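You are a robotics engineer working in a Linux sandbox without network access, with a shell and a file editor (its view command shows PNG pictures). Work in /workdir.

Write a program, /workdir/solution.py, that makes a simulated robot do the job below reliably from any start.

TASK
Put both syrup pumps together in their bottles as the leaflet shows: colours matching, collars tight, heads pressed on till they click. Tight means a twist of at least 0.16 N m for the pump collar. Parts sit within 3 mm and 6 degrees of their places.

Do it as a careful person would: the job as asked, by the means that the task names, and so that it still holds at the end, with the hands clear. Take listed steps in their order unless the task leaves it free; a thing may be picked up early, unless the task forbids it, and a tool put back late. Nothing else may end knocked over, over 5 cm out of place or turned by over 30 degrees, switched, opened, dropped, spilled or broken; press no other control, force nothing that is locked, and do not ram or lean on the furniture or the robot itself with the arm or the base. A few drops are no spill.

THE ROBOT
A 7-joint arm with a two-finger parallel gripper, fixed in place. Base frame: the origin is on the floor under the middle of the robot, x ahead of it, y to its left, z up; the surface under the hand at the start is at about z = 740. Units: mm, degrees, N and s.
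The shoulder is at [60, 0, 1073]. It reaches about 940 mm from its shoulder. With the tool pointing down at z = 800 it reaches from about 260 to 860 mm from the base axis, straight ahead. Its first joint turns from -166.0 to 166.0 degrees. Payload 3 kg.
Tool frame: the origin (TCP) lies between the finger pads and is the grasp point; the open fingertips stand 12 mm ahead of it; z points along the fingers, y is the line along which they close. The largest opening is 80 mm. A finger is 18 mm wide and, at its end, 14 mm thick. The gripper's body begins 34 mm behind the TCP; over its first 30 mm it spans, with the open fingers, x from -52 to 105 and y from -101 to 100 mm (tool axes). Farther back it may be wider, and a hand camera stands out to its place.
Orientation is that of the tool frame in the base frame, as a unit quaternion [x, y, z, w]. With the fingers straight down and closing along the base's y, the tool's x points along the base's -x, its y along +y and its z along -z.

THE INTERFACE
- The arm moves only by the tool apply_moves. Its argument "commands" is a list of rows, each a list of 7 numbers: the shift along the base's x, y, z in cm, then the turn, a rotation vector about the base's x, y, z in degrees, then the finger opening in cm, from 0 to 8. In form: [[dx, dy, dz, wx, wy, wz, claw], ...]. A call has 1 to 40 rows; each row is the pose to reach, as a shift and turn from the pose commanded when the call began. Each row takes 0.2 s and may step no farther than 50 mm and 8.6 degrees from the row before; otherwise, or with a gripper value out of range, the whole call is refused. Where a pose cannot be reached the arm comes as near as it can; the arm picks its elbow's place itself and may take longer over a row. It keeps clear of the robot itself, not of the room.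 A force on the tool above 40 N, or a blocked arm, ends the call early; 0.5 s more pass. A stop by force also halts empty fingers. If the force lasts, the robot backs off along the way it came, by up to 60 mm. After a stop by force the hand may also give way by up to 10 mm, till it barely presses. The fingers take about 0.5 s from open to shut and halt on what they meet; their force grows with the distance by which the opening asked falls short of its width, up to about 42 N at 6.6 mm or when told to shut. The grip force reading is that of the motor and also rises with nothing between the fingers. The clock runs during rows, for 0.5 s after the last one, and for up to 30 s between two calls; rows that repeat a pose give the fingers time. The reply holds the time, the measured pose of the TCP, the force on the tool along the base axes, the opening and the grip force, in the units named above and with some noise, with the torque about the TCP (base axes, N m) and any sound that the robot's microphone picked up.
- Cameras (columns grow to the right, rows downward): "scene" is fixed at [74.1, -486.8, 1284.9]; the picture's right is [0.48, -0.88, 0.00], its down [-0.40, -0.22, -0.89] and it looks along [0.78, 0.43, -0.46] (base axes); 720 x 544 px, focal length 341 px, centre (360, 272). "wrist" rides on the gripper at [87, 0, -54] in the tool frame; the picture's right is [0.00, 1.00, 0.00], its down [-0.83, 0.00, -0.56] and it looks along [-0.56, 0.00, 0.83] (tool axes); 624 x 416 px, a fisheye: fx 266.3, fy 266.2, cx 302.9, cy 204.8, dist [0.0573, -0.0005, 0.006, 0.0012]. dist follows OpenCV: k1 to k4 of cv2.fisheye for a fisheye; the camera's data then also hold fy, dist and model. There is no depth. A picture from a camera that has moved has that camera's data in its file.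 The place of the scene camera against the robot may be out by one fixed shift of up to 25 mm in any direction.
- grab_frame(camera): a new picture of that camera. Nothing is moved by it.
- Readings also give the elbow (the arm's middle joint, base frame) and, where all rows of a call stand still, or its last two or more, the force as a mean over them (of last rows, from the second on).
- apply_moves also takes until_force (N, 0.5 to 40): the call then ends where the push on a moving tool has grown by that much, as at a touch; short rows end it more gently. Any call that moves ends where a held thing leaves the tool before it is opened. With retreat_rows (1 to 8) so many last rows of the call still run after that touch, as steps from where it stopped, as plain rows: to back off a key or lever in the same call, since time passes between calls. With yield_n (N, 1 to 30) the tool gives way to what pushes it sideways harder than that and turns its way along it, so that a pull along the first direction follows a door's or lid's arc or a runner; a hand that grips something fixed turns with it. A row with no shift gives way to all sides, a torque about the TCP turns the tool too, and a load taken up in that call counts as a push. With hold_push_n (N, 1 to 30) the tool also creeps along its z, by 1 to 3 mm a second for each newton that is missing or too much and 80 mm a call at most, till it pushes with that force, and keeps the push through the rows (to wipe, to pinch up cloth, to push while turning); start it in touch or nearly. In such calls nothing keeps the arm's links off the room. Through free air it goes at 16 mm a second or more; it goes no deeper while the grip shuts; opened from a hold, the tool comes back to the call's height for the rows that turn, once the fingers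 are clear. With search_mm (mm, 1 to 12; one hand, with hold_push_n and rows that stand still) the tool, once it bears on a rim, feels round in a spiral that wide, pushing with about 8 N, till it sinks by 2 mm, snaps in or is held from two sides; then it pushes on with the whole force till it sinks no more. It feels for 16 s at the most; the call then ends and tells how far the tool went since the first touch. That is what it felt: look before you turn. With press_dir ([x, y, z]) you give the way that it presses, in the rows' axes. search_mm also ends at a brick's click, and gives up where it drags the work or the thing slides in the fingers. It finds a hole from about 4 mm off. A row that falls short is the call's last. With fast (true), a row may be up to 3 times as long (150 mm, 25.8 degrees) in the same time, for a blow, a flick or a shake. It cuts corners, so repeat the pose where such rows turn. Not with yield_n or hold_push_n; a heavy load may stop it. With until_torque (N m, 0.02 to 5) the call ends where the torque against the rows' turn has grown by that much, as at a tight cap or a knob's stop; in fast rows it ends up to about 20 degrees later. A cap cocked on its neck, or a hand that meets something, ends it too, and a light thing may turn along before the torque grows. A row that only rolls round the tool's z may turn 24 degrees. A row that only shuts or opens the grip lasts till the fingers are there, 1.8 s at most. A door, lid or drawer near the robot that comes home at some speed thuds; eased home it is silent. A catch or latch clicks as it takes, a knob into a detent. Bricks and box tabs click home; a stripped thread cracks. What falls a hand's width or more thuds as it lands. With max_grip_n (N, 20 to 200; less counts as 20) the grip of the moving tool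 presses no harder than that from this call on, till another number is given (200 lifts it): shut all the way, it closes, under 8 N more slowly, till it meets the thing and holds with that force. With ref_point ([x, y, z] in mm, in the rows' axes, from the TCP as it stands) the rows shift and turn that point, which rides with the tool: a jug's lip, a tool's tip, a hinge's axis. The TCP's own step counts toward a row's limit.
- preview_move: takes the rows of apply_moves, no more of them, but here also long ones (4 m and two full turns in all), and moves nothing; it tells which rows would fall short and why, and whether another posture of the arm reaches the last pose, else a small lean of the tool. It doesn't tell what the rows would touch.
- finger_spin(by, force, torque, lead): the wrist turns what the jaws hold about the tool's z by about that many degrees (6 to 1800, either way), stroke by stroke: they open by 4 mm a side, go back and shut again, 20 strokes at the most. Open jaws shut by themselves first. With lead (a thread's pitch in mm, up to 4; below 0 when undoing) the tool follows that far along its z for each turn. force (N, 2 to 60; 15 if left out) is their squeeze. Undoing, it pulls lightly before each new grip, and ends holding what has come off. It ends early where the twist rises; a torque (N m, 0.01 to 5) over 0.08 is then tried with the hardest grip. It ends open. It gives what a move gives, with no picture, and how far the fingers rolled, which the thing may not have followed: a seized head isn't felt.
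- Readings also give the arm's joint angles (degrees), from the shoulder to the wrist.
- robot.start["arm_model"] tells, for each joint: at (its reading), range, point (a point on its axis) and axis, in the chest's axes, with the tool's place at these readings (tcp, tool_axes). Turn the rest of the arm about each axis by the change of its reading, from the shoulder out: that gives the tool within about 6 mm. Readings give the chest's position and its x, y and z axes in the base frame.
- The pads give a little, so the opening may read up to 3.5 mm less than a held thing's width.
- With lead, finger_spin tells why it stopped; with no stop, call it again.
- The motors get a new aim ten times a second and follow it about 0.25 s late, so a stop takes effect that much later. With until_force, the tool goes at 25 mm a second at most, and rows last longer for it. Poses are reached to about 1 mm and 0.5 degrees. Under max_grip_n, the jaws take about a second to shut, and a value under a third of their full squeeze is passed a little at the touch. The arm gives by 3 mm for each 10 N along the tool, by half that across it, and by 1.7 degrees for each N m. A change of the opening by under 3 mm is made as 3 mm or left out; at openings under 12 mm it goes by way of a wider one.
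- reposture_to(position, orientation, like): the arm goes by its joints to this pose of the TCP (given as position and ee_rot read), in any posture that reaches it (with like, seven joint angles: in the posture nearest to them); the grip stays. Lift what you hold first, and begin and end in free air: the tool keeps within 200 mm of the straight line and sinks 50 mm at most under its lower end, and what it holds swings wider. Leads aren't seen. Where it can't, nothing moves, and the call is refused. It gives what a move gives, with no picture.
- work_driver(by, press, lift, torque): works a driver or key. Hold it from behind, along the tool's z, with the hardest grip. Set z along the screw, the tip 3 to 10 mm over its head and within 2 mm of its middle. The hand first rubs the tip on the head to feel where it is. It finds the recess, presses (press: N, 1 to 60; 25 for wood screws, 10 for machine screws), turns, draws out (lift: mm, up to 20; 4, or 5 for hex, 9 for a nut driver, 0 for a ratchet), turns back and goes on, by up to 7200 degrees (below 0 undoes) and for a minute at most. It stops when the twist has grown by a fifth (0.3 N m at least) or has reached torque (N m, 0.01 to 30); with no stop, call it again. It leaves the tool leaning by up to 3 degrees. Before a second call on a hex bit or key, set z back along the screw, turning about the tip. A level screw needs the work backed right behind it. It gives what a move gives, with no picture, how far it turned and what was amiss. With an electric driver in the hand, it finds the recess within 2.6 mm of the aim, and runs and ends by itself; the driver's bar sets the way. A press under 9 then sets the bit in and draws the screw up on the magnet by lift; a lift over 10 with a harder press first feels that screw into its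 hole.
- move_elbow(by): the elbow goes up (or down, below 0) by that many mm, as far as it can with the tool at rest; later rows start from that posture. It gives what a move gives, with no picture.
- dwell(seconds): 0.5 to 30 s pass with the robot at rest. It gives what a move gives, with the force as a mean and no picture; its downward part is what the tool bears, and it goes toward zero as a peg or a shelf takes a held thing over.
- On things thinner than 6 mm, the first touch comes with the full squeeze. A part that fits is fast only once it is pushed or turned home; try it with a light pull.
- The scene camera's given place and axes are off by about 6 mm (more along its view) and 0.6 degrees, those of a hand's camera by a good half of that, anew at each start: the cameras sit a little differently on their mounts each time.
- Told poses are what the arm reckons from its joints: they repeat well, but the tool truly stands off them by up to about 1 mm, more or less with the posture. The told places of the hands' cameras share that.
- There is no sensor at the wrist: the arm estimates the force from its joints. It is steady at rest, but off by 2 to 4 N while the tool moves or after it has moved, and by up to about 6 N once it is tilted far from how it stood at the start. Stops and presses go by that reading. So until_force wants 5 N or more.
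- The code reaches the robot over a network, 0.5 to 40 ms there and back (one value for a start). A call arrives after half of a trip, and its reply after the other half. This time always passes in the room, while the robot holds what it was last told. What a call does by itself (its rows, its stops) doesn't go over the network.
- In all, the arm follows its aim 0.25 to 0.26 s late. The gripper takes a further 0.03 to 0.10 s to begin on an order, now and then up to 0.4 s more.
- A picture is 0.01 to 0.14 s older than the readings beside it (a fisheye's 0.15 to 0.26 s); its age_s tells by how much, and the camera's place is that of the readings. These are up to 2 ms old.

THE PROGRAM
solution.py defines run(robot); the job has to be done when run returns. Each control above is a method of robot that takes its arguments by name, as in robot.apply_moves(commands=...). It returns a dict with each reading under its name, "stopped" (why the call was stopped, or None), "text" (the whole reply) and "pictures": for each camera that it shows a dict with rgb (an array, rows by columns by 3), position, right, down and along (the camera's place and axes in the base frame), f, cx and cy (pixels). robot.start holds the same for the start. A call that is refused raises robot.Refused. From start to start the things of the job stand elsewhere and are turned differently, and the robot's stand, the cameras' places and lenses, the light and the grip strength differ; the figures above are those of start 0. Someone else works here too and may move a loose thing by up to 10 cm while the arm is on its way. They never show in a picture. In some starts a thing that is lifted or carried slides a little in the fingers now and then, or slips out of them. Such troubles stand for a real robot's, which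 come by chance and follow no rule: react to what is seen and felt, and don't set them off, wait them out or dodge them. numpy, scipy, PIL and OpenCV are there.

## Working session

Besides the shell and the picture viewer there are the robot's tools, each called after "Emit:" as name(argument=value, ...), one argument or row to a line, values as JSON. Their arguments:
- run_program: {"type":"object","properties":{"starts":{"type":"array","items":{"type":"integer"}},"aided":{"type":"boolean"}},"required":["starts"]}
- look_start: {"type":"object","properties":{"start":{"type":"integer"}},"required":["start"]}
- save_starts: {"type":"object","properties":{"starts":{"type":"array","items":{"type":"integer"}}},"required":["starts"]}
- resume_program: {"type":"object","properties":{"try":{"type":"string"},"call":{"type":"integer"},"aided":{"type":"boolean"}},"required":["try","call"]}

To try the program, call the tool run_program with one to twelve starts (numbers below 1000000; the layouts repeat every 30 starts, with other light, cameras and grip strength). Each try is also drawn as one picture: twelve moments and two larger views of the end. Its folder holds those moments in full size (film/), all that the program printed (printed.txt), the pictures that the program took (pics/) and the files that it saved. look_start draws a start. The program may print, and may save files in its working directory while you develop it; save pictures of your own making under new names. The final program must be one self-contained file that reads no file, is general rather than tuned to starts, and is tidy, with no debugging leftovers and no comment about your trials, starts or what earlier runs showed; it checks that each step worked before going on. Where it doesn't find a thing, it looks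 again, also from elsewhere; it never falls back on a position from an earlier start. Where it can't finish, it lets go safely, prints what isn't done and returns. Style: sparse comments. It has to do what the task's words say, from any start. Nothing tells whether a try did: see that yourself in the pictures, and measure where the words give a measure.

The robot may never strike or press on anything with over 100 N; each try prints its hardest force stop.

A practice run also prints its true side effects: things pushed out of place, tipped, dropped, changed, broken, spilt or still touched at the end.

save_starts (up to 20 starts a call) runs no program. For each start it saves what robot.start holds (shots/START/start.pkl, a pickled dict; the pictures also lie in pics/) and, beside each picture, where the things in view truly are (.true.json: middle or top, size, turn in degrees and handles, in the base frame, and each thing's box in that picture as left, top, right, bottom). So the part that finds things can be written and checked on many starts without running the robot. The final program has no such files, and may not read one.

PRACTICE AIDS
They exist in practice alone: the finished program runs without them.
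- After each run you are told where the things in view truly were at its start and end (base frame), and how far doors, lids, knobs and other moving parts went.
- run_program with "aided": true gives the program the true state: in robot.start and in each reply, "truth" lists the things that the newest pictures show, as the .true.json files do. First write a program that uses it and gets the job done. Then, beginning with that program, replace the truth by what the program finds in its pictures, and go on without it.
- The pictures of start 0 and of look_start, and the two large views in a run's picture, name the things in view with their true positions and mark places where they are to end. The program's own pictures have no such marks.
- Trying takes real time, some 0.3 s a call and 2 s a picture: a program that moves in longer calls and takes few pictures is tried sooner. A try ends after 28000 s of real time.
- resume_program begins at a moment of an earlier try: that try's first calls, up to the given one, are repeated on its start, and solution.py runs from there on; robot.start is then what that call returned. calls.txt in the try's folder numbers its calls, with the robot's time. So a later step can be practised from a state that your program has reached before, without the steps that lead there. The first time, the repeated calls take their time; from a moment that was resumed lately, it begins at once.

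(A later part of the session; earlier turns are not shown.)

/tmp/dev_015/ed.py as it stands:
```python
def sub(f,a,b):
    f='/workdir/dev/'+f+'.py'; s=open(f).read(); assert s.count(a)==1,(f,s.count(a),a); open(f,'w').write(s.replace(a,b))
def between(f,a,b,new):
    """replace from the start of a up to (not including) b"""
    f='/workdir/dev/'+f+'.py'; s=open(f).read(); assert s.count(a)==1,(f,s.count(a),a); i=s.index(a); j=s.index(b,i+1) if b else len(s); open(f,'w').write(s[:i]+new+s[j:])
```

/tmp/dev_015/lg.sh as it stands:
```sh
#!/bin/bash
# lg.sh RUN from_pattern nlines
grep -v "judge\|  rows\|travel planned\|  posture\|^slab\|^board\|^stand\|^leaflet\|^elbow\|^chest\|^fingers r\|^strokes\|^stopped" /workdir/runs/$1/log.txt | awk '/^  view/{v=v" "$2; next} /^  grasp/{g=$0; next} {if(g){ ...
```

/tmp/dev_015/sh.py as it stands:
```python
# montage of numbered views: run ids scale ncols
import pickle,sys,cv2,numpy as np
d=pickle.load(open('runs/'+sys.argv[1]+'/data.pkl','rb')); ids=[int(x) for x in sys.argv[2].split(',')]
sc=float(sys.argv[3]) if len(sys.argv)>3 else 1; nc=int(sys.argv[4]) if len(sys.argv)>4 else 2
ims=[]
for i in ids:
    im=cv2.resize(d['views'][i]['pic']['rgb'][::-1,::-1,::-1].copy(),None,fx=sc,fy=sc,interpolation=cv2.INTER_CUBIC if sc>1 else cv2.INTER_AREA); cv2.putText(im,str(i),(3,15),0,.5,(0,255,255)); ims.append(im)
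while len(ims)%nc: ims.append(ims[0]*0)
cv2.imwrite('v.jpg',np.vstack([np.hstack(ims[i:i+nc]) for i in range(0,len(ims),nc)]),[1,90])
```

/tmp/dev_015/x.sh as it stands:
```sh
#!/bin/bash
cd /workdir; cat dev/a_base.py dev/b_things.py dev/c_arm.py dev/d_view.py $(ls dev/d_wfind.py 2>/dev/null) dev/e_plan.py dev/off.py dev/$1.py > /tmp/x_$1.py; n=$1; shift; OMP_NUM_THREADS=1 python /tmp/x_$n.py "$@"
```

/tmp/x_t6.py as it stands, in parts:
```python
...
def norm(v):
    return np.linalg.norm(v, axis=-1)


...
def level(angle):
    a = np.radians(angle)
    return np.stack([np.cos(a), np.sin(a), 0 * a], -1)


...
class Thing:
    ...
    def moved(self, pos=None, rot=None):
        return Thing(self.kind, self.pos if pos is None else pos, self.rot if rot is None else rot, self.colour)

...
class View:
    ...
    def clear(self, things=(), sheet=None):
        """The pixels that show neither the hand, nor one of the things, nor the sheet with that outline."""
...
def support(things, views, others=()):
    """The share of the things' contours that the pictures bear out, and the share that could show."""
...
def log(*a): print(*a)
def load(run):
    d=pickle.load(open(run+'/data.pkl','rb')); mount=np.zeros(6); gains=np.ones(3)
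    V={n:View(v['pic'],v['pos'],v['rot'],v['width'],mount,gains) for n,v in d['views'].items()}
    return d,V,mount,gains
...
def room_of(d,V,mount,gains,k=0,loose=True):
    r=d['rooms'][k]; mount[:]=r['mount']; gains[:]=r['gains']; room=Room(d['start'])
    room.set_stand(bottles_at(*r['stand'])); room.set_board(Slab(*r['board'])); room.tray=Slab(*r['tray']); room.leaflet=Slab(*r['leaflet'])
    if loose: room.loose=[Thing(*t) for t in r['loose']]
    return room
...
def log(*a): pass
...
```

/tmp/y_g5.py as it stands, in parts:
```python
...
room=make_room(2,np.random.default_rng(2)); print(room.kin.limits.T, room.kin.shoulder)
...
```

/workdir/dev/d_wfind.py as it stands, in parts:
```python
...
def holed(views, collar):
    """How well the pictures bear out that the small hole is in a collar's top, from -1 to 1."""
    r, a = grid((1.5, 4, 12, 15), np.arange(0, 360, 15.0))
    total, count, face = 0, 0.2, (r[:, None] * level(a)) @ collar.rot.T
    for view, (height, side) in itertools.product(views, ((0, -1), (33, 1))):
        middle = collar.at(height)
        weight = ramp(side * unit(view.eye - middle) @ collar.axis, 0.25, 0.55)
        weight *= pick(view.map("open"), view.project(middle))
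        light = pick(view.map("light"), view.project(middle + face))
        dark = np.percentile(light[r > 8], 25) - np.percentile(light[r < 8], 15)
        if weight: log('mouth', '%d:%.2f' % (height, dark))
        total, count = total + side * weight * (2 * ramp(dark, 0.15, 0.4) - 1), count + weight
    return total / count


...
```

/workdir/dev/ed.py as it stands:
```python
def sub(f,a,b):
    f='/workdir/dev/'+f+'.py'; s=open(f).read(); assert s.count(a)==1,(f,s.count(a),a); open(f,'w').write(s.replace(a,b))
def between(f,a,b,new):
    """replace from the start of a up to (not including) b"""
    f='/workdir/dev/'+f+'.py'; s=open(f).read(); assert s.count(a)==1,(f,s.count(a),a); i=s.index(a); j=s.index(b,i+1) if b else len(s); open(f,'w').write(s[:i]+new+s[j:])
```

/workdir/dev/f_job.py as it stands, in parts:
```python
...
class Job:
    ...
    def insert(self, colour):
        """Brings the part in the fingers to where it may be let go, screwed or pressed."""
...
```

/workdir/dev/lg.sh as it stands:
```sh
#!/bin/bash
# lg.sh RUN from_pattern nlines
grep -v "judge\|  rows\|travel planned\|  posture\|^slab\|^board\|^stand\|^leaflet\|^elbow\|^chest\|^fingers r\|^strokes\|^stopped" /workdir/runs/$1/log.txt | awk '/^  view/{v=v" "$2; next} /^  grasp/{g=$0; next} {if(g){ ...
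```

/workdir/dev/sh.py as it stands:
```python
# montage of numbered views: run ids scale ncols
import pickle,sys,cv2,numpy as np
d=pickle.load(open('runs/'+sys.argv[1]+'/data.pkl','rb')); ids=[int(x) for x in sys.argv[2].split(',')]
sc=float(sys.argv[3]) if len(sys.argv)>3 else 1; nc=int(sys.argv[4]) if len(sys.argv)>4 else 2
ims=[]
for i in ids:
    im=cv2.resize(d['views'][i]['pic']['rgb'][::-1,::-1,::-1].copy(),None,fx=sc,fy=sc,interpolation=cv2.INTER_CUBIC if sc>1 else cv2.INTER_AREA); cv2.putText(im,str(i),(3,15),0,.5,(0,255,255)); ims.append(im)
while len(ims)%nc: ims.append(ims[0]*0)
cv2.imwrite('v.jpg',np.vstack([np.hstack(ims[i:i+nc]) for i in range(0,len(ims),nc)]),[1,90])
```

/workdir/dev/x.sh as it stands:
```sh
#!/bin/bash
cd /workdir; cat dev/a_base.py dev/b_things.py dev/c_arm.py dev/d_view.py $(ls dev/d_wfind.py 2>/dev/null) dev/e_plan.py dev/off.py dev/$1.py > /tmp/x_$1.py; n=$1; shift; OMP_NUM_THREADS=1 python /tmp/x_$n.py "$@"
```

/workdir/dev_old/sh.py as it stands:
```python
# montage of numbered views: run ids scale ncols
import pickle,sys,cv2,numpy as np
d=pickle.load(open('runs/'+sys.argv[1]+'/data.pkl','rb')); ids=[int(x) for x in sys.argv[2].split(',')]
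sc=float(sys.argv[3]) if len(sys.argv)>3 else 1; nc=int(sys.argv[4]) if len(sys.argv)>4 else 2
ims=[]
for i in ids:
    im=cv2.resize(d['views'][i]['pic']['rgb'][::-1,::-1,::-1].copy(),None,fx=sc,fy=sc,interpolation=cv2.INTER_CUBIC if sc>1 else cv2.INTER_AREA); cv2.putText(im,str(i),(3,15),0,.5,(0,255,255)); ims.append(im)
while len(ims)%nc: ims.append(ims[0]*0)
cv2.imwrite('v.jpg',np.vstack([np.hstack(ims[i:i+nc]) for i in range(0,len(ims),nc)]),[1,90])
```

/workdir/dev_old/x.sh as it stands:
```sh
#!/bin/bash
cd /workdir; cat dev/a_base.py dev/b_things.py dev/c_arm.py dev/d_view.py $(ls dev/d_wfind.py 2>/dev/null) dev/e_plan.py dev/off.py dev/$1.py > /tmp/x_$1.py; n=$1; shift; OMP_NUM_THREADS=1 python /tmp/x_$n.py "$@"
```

View /workdir/runs/018_start18/film.png

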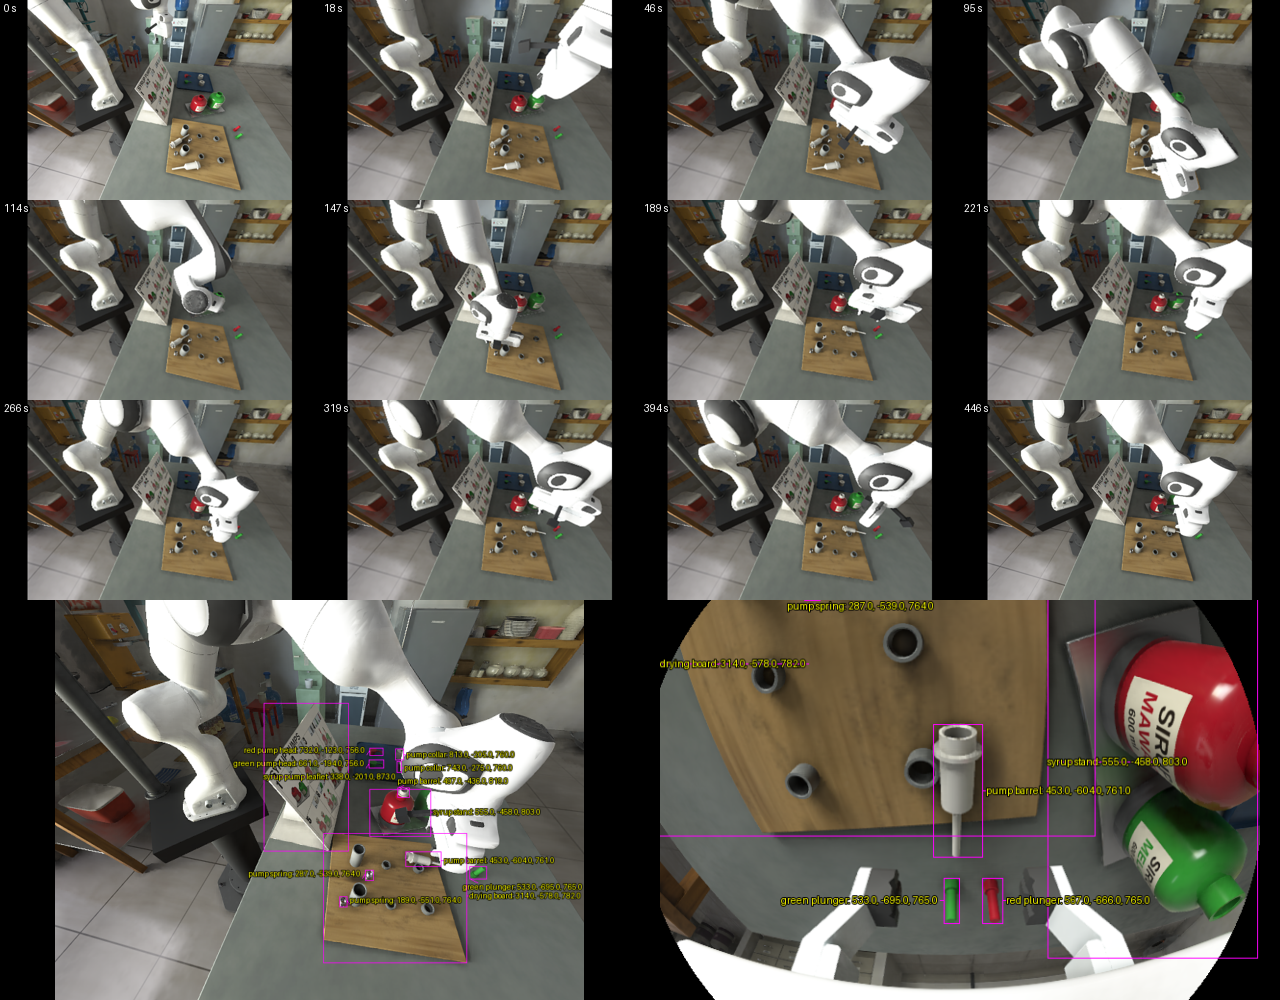

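```bash
cd /workdir; cat > dev/t6.py <<'E'
import glob
for f in sorted(glob.glob('runs/018_*')+glob.glob('runs/016_*')):
    d=pickle.load(open(f+'/data.pkl','rb')); o=f[5:]
    for name in ('drying board','syrup stand','pump tray','leaflet'):
        last=None
        for i,v in d['views'].items():
            for t in v['truth']:
                if name in t['name']:
                    c=np.array([*t['centre'][:2],t['yaw']])
                    if last is not None and np.abs(c-last).max()>1.5: o+=' | %s v%d %s'%(name.split()[-1],i,c-last)
                    last=c
    print(o)
E
dev/x.sh t6; grep -n -A16 "MOVE" runs/018_start18/log.txt | sed 's/  */ /g' | cut -c1-170 | head -30; python dev/sh.py 018_start18 19,20 1 2
```

```text
016_start1
016_start10
016_start2 | board v37 [ 0. -1.  2.] | board v57 [-2. -5.  1.]
016_start6 | board v21 [1. 2. 0.]
016_start7
016_start8
018_start11
018_start12
018_start13
018_start14
018_start15
018_start16 | stand v49 [-3.  1. -1.]
018_start17
018_start18 | board v20 [-12.  31.   4.] | leaflet v20 [-4.  7. -2.]
018_start3
018_start4
018_start5 | stand v58 [-1.  6.  1.]
018_start9
169: MOVE barrel [-10. 0.4 0.9] [ 231.1 -535.1 764.3] 23.6 53.4 [ 418.9 -569.9 766.6]
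170- rows 9 [ 409.5 -508.8 969.9] off [-0.1 -0.2 -0.1] F [-0.3 0.8 1.1] w 71.8 t 138.9 
171- travel planned [-54. 17. -0. 111. -6. 50. 35.] got [-26. 20. -31. 111. 7. 50. 27.] gap [191.1]
172- posture [-53. 17. -2. 111. -6. 50. 35.] [ 0.1 -0.2 0.5] 140.5 None
173- rows 8 [ 234.2 -531.2 803.5] off [-0.6 -0.1 -0.4] F [-0.9 0.4 0.4] w 71.8 t 142.6 
174- travel planned [-71. 27. -1. 127. -17. 23. 81.] got [-55. 28. -15. 127. 0. 22. 69.] gap [50.3]
175- view 19 real 490
176- before grasp [-0.2 0.4 -0.1] [0. 0.1 0. ] 0.86 0.75 err [-0.2 -0.1 0.4] tilt 85 yaw -92.0
177- rows 2 [ 234. -531. 795.3] off [ 0.1 0.5 -0.7] F [-0.5 1.3 0.1] w 71.8 t 143.7 
178- rows 12 {'until_force': 9} [ 230.7 -534.9 764. ] off [-0.3 -0.2 -0.3] F [-2.3 1.3 1.5] w 71.8 t 146.7 
179- rows 2 [ 231. -534.7 764.5] off [0.1 0.1 0.3] F [-0.7 -0.3 2.1] w 38.1 t 148.3 
180- held [-14.5 0. 0.7] [-10. 0. 0.] 38.1
181- rows 4 [ 231.2 -534.8 834.5] off [ 0.3 -0. 0.2] F [-0.9 -0.1 0.7] w 30.0 t 149.6 
182- rows 23 [ 345.2 -571.9 882.4] off [ 0.2 -0.3 -0. ] F [-0.1 -0.2 0.1] w 30.0 t 154.9 
183- rows 13 [ 410. -571.3 873.2] off [ 0. -0.2 0.2] F [-0.9 1.6 -0.7] w 30.0 t 158.0 
184- travel planned [ -58. 38. -0. 92. -3. 57. -177.] got [ -82. 42. 29. 91. -25. 60. -164.] gap [123.]
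185- posture [ -58. 38. 1. 92. -3. 58. -176.] [ 0.1 -0.3 0.5] 159.6 None
```

View /workdir/v.jpg

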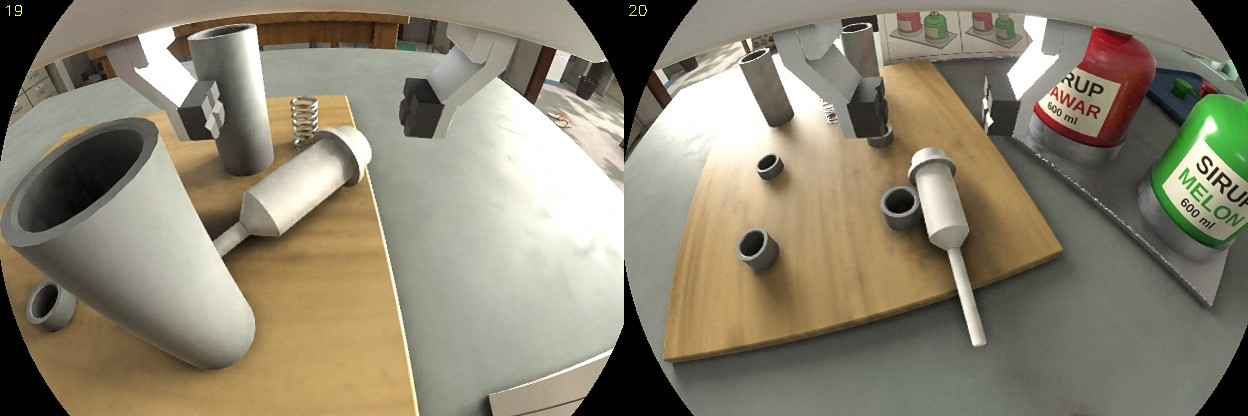

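```bash
cd /workdir; f() { sed 's/nominal err/nom/; s/tilt/t/g; s/yaw/y/g; s/the twist at the wrist rose to the torque asked for/TIGHT/' | cut -c1-150; }; dev/lg.sh 018_start16 '## collar red' 34 | f; echo; dev/lg.sh 018_start5 '## collar red' 36 | f
```

```text
## collar red 345.1 call 177
 grasp collar cost 6.8 lean 15.0 h 35.0 open 61.0 [720.3 480. 779.] [2.1 1.6 -9.7] [-7.7 -5.9 -2.6]
 before grasp [-0.2 0.1 -0.1] [0.1 -0. 0.] 0.95 1.00 err [0.1 0.1 0.4] t 0 y 90.0 <v 47>
 held [0.2 -0. 35.4] [0. 0. -10.] 41.6
 in hand [0.1 -0.3 -0.1] [-0.5 0.2 -0.] 0.88 err [-0.2 -0.4 0.3] t 1 y 102.0 nom [-0.2 -0.2 0.2] t 1 y 102.0 <v 48>
 stack [1. -0.8 0.] 0.73 0.61
 lowered to 860.1 [0.4 0.4 1.] 41.6
 spin None [804.2 113.7 893.] 64.0 395.6
 spin TIGHT [804.3 113.8 889.6] 64.3 432.9
 follow [-4. 0.3 0.] [-3.7 0.7 0.] 0.76 <v 49 50 51>
 inspect collar [0.2 0.1 -0.4] [-0.1 0.1 0.] 0.93 err [0.4 -0.6 -0.9] t 0 y 106.0
## collar green 445.7 call 199
 grasp collar cost 6.7 lean 15.0 h 35.0 open 61.0 [720.3 480. 779.] [2.5 0.7 -9.7] [-9.3 -2.5 -2.6]
 before grasp [-0.3 0.2 -0.] [0. -0. 0.] 0.93 1.00 err [-0. 0.2 0.5] t 0 y 90.0 <v 52>
 held [9. -0. 34.1] [-2.6 0. -9.7] 41.0
 in hand [0.3 0.2 -0.2] [0.2 0.1 -0.] 0.92 err [-0.3 0.2 0.6] t 0 y 42.0 nom [-0.1 -0.2 0.5] t 0 y 42.0 <v 53>
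 stack [0.9 0.6 0.] 0.69 0.59
 lowered to 860.1 [-1.3 0.1 1.2] 41.0
 follow [0.3 0.4 0.] [0.1 0.2 0.] 0.77 <v 54 55 56 57>
 inspect collar [0.7 0.8 5.6] [-0.1 0.1 0.] 0.93 err [0.4 0.4 0.1] t 0 y 42.0
 MEND
 grasp collar cost 2.4 lean 0.0 h 35.0 open 61.0 [697.5 183.4 894.6] [-0. -0. -10.] [9.8 2. -0.]
 before grasp [-0.4 -0.4 0.] [0.1 -0. 0.] 0.91 0.89 err [0.1 0. 0.1] t 0 y 42.0 <v 58>
 held [0.4 0. 34.6] [-0. -0. -10.] 42.2
 spin None [697.4 183.3 891.6] 64.6 511.5
 spin TIGHT [697.4 183.3 888.9] 64.3 549.6
## collar green 552.0 call 229
 follow [-0.1 0.2 0.] [-0.3 0. 0.] 0.77 <v 59 60 61>
 inspect collar [0.4 0.7 -0.4] [-0. 0.1 -0.] 0.93 err [0.1 0.3 -0.9] t 0 y 47.0
## head red 561.7 call 235
 grasp red head cost 1.8 lean 0.0 h 18.0 open 52.0 [590. 479.7 762.] [0. 0. -10.] [-10. -0.1 0.]
 before grasp [-0. 0.2 -0.2] [0. 0. 0.1] 0.80 1.00 err [-0. 0. -0.2] t 0 y 90.0 <v 62>
 held [0.2 -0. 17.8] [0. 0. -10.] 32.3
 in hand [-0.9 0.1 0.6] [0.1 -0.2 -0.2] 0.67 err [0.7 0.6 -1.] t 0 y 146.0 nom [0.3 -0.2 -0.4] t 0 y 146.0 <v 63>

## collar red 293.2 call 157
 grasp collar cost 6.9 lean 15.0 h 35.0 open 61.0 [719.9 480.7 779.] [1.3 2.2 -9.7] [-4.8 -8.4 -2.6]
 before grasp [-0.2 -0.5 -0.1] [0. 0. 0.] 0.96 1.00 err [-0.2 0.1 0.4] t 0 y 90.0 <v 44>
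 held [-0.1 0. 35.5] [-0. -0. -10.] 41.0
INJECT collar 55 [720. 380.1 859.5]
DROP None [720. 380. 859.4] 0.0
TROUBLE the collar slipped out
## collar red 308.4 call 166
mouth 0:-0.11 <v 45 46 47 48>
mouth 0:-0.14
mouth 33:0.33
mouth 33:0.06
mouth 33:0.07
mouth 33:0.05
mouth 33:-0.27
mouth 33:-0.15
mouth 0:0.34
mouth 0:0.06
mouth 0:0.07
mouth 0:0.05
mouth 33:-0.19
mouth 33:-0.02
mouth 33:0.12
mouth 33:0.10
mouth 33:0.34
mouth 33:-0.03
mouth 0:-0.17
mouth 0:-0.03
mouth 0:0.03
mouth 0:-0.21
mouth 0:0.02
mouth 0:-0.40
mouth 0:-0.07
mouth 0:-0.11
mouth 0:-0.04
mouth 33:-0.02
```

```bash
cd /workdir; sed -i 's/grep -v "judge/grep -v "^mouth\\|judge/' dev/lg.sh; python - <<'E'
import sys; sys.path.insert(0,'dev')
import os; os.chdir('dev')
from ed import *
sub('d_wfind',"        if weight: log('mouth', '%d:%.2f' % (height, dark))\n","")
E
f() { sed 's/nominal err/nom/; s/tilt/t/g; s/yaw/y/g; s/the twist at the wrist rose to the torque asked for/TIGHT/' | cut -c1-150; }; dev/lg.sh 018_start5 'TROUBLE the collar sl' 50 | f | grep -v "before grasp\|follow \[-\?0"; for s in 14; do dev/lg.sh 018_start$s '## collar' 40 | f | grep -B9 -A5 MEND | grep -v "before grasp"; done;  grep -h "  spin" runs/018*/log.txt | awk '{print $2=="None"?"none":"tight"}' | uniq -c | awk '{print $1,$2}' | sort | uniq -c
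```

```text
TROUBLE the collar slipped out
## collar red 308.4 call 166
found collar [698.6 410.9 760.5] [0. -0. -10.] 1.92 err [-0.4 -0.1 0.5] t 180 y -16.0 <v 45 46 47 48 49 50>
 grasp collar cost 6.7 lean 15.0 h 35.0 open 61.0 [719.9 480.7 779.] [2.1 1.6 -9.7] [-7.7 -5.9 -2.6]
 held [8.9 -0. 33.7] [-2.6 0. -9.7] 41.7
 in hand [-0.2 0. 0.4] [-0.1 -2.3 -0.] 0.88 err [1.3 -0.2 0.] t 3 y 55.0 nom [1.7 -0.2 0.4] t 3 y 55.0 <v 52>
 stack [1. -0.2 0.] 0.78 0.58
 lowered to 859.7 [-0.7 0.4 2.3] 41.0
 inspect collar [0.3 -0.1 5.8] [0. 0.1 -0.] 0.94 err [-0. -0. -0.7] t 0 y 56.0
 MEND
 grasp collar cost 2.8 lean 0.0 h 35.0 open 61.0 [781. 125. 894.8] [-0. 0. -10.] [9.5 3.2 -0.]
 held [0.2 0. 35.5] [-0. -0. -10.] 41.7
 spin None [779.9 124.7 892.4] 64.0 403.9
 spin TIGHT [780.1 127.6 889.4] 64.4 440.8
## collar red 443.2 call 210
 inspect collar [0.2 -0.6 -0.3] [-0. 0. -0.] 0.95 err [-0.2 0.7 -0.8] t 0 y 62.0
## collar green 453.7 call 216
 MOVE collar [0. -0. -10.] [698.6 410.9 760.4] 43.0 43.0 [723.6 430.1 769.7]
 held [-5.6 0. -15.6] [3.4 -0. 9.4] 42.1
found collar [709.9 428.3 764.9] [10. -0.8 -0.] 1.84 err [-0.1 0.3 -0.1] t 90 y 85.0 <v 62 63>
 grasp collar cost 22.7 lean 85.0 h 35.0 open 56.0 [728.3 426.5 766.7] [-0.7 2.1 -9.7] [-9.9 0.6 0.9]
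 held [35. -0. 5.] [-10. 0. -0.8] 41.7
 in hand [0. 0.1 0.1] [0.1 -0.4 0.] 0.74 err [-0.7 -0.1 -0.5] t 1 y 126.0 nom [-0.6 -0.1 -0.5] t 1 y 126.0 <v 65>
 SLID? [-1.8 0.2 1.4] [0. -0.3 0.] 0.82 err [-0.1 1.3 1.2] t 1 y 126.0
 stack [0. 0. 0.] 0.00 0.00
 lowered to 861.6 [-4.9 0.2 0.3] 41.7
 inspect collar [0.4 0.3 5.7] [-0. 0.1 -0.] 0.94 err [-0.5 0.6 0.2] t 0 y 126.0
 MEND
 grasp collar cost 2.3 lean 0.0 h 35.0 open 61.0 [667.5 184.6 894.7] [-0. -0. -10.] [-3.5 9.4 0.]
 held [0.2 0. 35.4] [-0. -0. -10.] 41.0
 spin None [667.4 184.4 892.2] 63.2 582.6
 spin TIGHT [668.1 184.1 889.7] 63.2 619.0
## collar green 621.2 call 267
 inspect collar [0.5 0.3 -0.1] [-0. 0.2 -0.] 0.93 err [-0.4 0.6 -0.6] t 0 y 129.0
## head red 630.9 call 273
 grasp red head cost 1.7 lean 0.0 h 18.0 open 52.0 [589.7 480.1 762.] [0. 0. -10.] [-10. -0.4 0.]
 held [-0.4 -0. 18.1] [-0. 0. -10.] 32.4
 in hand [-1.3 0.2 0.5] [0.3 -0.2 0.2] 0.66 err [-0.4 0.6 -0.4] t 0 y 155.0 nom [-0.7 -0.6 0.1] t 0 y 155.0 <v 75>
 SLID? [-4. 0.3 2.2] [0.2 2. 0.2] 0.76 err [0.9 3.5 -2.6] t 0 y 155.0
 stack [-0.2 -0.3 0.] 0.90 0.40
## collar green 514.8 call 229
 grasp collar cost 6.5 lean 10.0 h 35.0 open 61.0 [768. 391.1 779.] [1.4 1.1 -9.8] [-7.8 -6. -1.7]
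 held [5.8 -0. 34.5] [-1.7 0. -9.8] 42.2
 in hand [-0.1 -0.1 -0.3] [-0.2 0.1 -0.] 0.79 err [-0.9 -0.4 -0.4] t 0 y 37.0 nom [-1. -0.4 -0.7] t 0 y 37.0 <v 70>
 stack [0.7 -0.1 0.] 0.72 0.58
 lowered to 860.2 [0.1 -0.6 1.1] 42.2
 follow [0.1 0.3 0.] [0.4 0.7 0.] 0.80 <v 71 72 73 74>
 inspect collar [0.3 0.5 5.6] [0.1 0. -0.] 0.91 err [-0.3 -0.3 0.1] t 0 y 37.0
 MEND
 grasp collar cost 2.3 lean 0.0 h 35.0 open 61.0 [613.7 131.6 894.6] [-0. 0. -10.] [9.7 2.3 -0.]
 held [-0.2 -0. 35.3] [0. 0. -10.] 41.9
 spin None [613.5 131.5 892.3] 64.1 580.7
 spin TIGHT [613.7 131.5 889.6] 63.9 617.4
     19 1 none
     19 1 tight
```

```bash
cd /workdir; for r in 015_start1 015_start2 016_start1 016_start2 018_start9; do [ -d runs/$r ] && { echo "== $r"; grep -B3 -A0 "^DROP\|^TROUBLE the.*slipped" runs/$r/log.txt | grep "rows\|DROP\|TROUB" | sed 's/  */ /g; s/: the held thing left the tool; the commanded pose is now the measured one//; s/off \[[^]]*\] F \[[^]]*\]//' | cut -c1-110; awk '/slipped out/{f=1} /^found/{if(f){print; f=0}}' runs/$r/log.txt | sed 's/  */ /g' | cut -c1-110; }; done
```

```text
== 015_start1
 rows 2 [ 786.5 -231.4 790.6]  w 10.0 t 406.5 
 rows 4 [ 786.3 -231.6 860.4]  w 10.0 t 407.8 
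DROP stopped in row 7 [760.1 33. 943.3] 0.0
TROUBLE the green plunger slipped out
found green plunger [770.6 10.5 755.8] [-2.2 9.7 -0.7] 1.60 err [-0.4 0.5 -0.2] tilt 95 yaw 13.0
== 015_start2
 rows 2 [ 678.1 -205.1 775.9]  w 14.5 t 184.6 
 rows 4 [ 677.6 -204.7 845.8]  w 14.5 t 185.9 
DROP stopped in row 8 [ 693.8 60.3 1010.3] 0.0
TROUBLE the spring slipped out
 rows 2 [ 784.6 -238.7 791.3]  w 10.3 t 243.9 
 rows 4 [ 784.5 -238.7 860.8]  w 10.3 t 245.3 
DROP stopped in row 11 [804.5 103.2 985.4] 0.0
found spring [604.3 -57.6 755.9] [8.1 5.9 0.2] 1.96 err [ 0.3 -0.6 -0.1] tilt 90 yaw 126.0
== 016_start1
 rows 2 [662.1 -95.5 768.9]  w 22.6 t 129.3 
 rows 4 [661.9 -95.2 838.2]  w 22.6 t 130.7 
DROP stopped in row 7 [695.2 -8.5 919.5] 0.0
TROUBLE the barrel slipped out
 rows 2 [ 643.6 -147.8 778.2]  w 14.4 t 254.6 
 rows 4 [ 643.3 -148.5 848.5]  w 14.4 t 256.0 
DROP stopped in row 7 [750. 61.4 930.3] 0.0
TROUBLE the spring slipped out
 rows 2 [ 775. -182.8 791.5]  w 10.0 t 360.1 
 rows 4 [ 775.3 -182.6 861.1]  w 10.0 t 361.4 
DROP stopped in row 9 [771.3 165.9 985.1] 0.0
found barrel [561.8 61.8 754.4] [-8.8 4.7 0.4] 1.57 err [-0.2 -0.2 0.4] tilt 88 yaw 64.0
found spring [757.9 -8.8 757.1] [-9.5 3. 0.9] 2.11 err [-0.1 1.2 1.1] tilt 90 yaw -104.0
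== 016_start2
== 018_start9
 rows 2 [ 692.2 -334.1 776.2]  w 14.8 t 182.5 
 rows 4 [ 692.3 -333.7 846.1]  w 14.8 t 183.8 
DROP stopped in row 6 [ 785.7 -123.7 917.5] 0.0
TROUBLE the spring slipped out
 rows 2 [ 800.3 -174.3 791. ]  w 10.3 t 279.9 
 rows 4 [ 800.1 -174.8 861. ]  w 10.3 t 281.2 
DROP stopped in row 4 [814.6 -68.8 918.4] 0.0
TROUBLE the red plunger slipped out
found spring [ 767.7 -184.2 764. ] [ 0. 0. 10.] 1.95 err [-0.3 -1.2 0. ] tilt 0 yaw -47.0
found red plunger [890.8 79.9 746.1] [ 1.4 -9.9 -0.3] 1.52 err [-0.2 -1.1 -0.9] tilt 95 yaw -178.0
```

```bash
cd /workdir; cat > dev/t6.py <<'E'
import glob,re
def log(*a): pass
R=[]
for f in sorted(glob.glob('runs/018_*')+glob.glob('runs/016_start[26]')):
    d,V,mount,gains=load(f); room=room_of(d,V,mount,gains); last=0; o=f[5:]
    for l in open(f+'/log.txt'):
        m=re.match(r'  view (\d+)',l)
        if m: last=int(m[1])
        if l.startswith('## collar'): break
        if 'before grasp' in l:
            v=V[last]; H=[h for h in room.holders if norm(h.middle-v.pos)<200]
            if not H: continue
            s,sh=support(H,[v]); n=sh*len(H)
            s3=support([h.moved(h.pos+4*level(last*77.)) for h in H],[v])[0]
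            if n>0.7: o+=' %d:%.2f/%.2f'%(last,s,s3); R.append((s,s3))
            v.maps.clear()
    print(o.replace('0.','.'),flush=True)
E
dev/x.sh t6
```

```text
016_start2 14:.76/.40 31:.58/.25 36:.70/.40 41:.30/.59 46:.32/.53 51:.27/.45 56:.27/.38 61:.25/.16 78:.06/.10 83:.19/.30 88:.25/.34 93:.32/.33
016_start6 20:.72/.24 25:.15/.44 34:.53/.39 39:.61/.33 44:.60/.44 54:.40/.25
018_start11 16:.79/.30 29:.80/.38 34:.78/.40 39:.72/.52 44:.86/.43
018_start12 14:.87/.49 19:.71/.37 22:.78/.49 27:.78/.46 32:.87/.26 42:.66/.23
018_start13 16:.86/.42 21:.90/.32 26:.78/.33 31:.79/.25 36:.65/.33 41:.79/.47
018_start14 21:.80/.31 24:.84/.40 29:.80/.37 34:.76/.36 39:.72/.32 44:.81/.43
018_start15 16:.80/.25 21:.83/.42 26:.77/.43 31:.84/.38 41:.46/.42
018_start16 14:.78/.43 19:.85/.38 24:.71/.39 29:.74/.46 34:.71/.34 39:.87/.43 42:.81/.40
018_start17 16:.71/.27 26:.79/.38 31:.67/.41 36:.68/.44 41:.56/.24
018_start18 14:.76/.24 19:.82/.31 22:.06/.05 27:.05/.05 32:.05/.06 37:.06/.07 42:.06/.08 47:.06/.06 52:.10/.10 57:.06/.10 62:.06/.07
018_start3 16:.77/.36 21:.77/.49 26:.69/.38 31:.80/.33 36:.84/.39 41:.71/.32
018_start4 14:.77/.26 19:.74/.23 24:.83/.47 29:.83/.47 42:.83/.44
018_start5 14:.69/.29 19:.79/.29 24:.79/.43 29:.76/.34 34:.61/.26 39:.84/.44
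018_start9 21:.75/.39 26:.76/.42 31:.81/.43 36:.63/.42 41:.60/.31
```

```bash
cd /workdir; for p in "016_start2 36" "016_start2 56" "016_start6 20"; do set -- $p; echo "== $p"; grep -B22 -A7 "view $2 real" runs/$1/log.txt | grep "grasp\|MOVE\|held\|until_force\|rows [24] " | sed 's/  */ /g' | cut -c1-170 | tail -7; done; python dev/sh.py 016_start2 36,56 0.8 2; mv v.jpg /tmp/v1.jpg; python dev/sh.py 016_start6 20,21 0.8 2; python -c "
import cv2,numpy as np; cv2.imwrite('v.jpg',np.vstack([cv2.imread('/tmp/v1.jpg'),cv2.imread('v.jpg')]))"
```

```text
== 016_start2 36
 rows 4 [802.1 98.1 887.8] off [ 0.3 -0.6 -0.1] F [ 1.4 0.5 -0.5] w 47.8 t 229.7 
 grasp barrel cost 14.4 lean 55.0 h -16.6 open 48.5 [ 683.9 -112.1 767. ] [-4.8 1.3 -8.7] [-8.2 2.7 5. ]
 before grasp [ 0.3 0.1 -0. ] [-0.1 -0.1 -0. ] 0.83 0.98 err [-0.2 0.2 -1. ] tilt 85 yaw -130.0
 rows 2 [ 699.3 -116.5 795.2] off [-0.3 -0.4 0.5] F [ 3.1 -2.1 0.5] w 47.8 t 248.1 
 rows 12 {'until_force': 9} [ 683.9 -112.8 767.1] off [-0.3 -0.8 0.1] F [ 2.1 -2. 0.2] w 47.8 t 251.1 
 rows 2 [ 684.3 -112.6 767.7] off [ 0.2 -0.4 0.7] F [ 1.3 -0.9 0.8] w 26.8 t 252.2 
 held [-16. 0. -6.2] [-8.2 0. -5.8] 26.8
== 016_start2 56
 grasp barrel cost 14.7 lean -55.0 h -18.3 open 45.1 [ 684.9 -115.1 771.9] [-4.8 1.6 -8.6] [ 8.1 -3. -5.1]
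 before grasp [-0.4 0.5 -0.1] [-0. -0.1 -0.1] 0.84 0.95 err [-0. -0.2 -0.6] tilt 85 yaw -123.0
 rows 2 [ 699.8 -120.3 799.5] off [ 0. -0.6 -0. ] F [ 1.4 -0.7 -0.7] w 45.0 t 404.7 
 rows 12 {'until_force': 9} [ 684.4 -114.5 771.8] off [-0. 0.1 -0.1] F [ 2.3 -1.2 2.2] w 45.0 t 407.6 
 rows 2 [ 684.5 -114.5 772.9] off [0.1 0.1 1. ] F [ 1.8 -1.3 2.4] w 24.0 t 408.8 
 held [20.2 0. -3.1] [ 8.2 -0. -5.7] 24.0
 rows 4 [ 684.7 -114.6 842.5] off [ 0.3 -0.1 0.3] F [ 1.8 -0.9 -0.3] w 22.4 t 410.1 
== 016_start6 20
 grasp barrel cost 11.6 lean 60.0 h -21.0 open 41.6 [ 515.9 -328.1 764.3] [ 5. 0.4 -8.6] [ 8.6 -1.4 4.9]
 before grasp [ 0.6 0.2 -0.1] [0. 0.1 0.2] 0.90 1.00 err [ 1.4 -0. -1.4] tilt 90 yaw -96.0
 rows 2 [ 500.3 -329.6 791.6] off [-0.1 -0.3 -0.3] F [-1.7 -0.8 1.6] w 42.0 t 162.9 
 rows 12 {'until_force': 9} [ 517. -328.4 763.9] off [ 0.5 -0.4 -0.4] F [-1.8 0.3 1.8] w 42.0 t 165.9 
 rows 2 [ 517. -328.3 764.1] off [ 0.4 -0.2 -0.1] F [-1.6 -0.6 1.8] w 22.6 t 167.0 
 held [-20.8 -0. -7.1] [-8.7 0. -5. ] 22.6
 rows 4 [ 516.6 -327.6 833.9] off [-0.1 0.5 -0.2] F [-1.1 -0.6 1.7] w 22.6 t 168.4 
```

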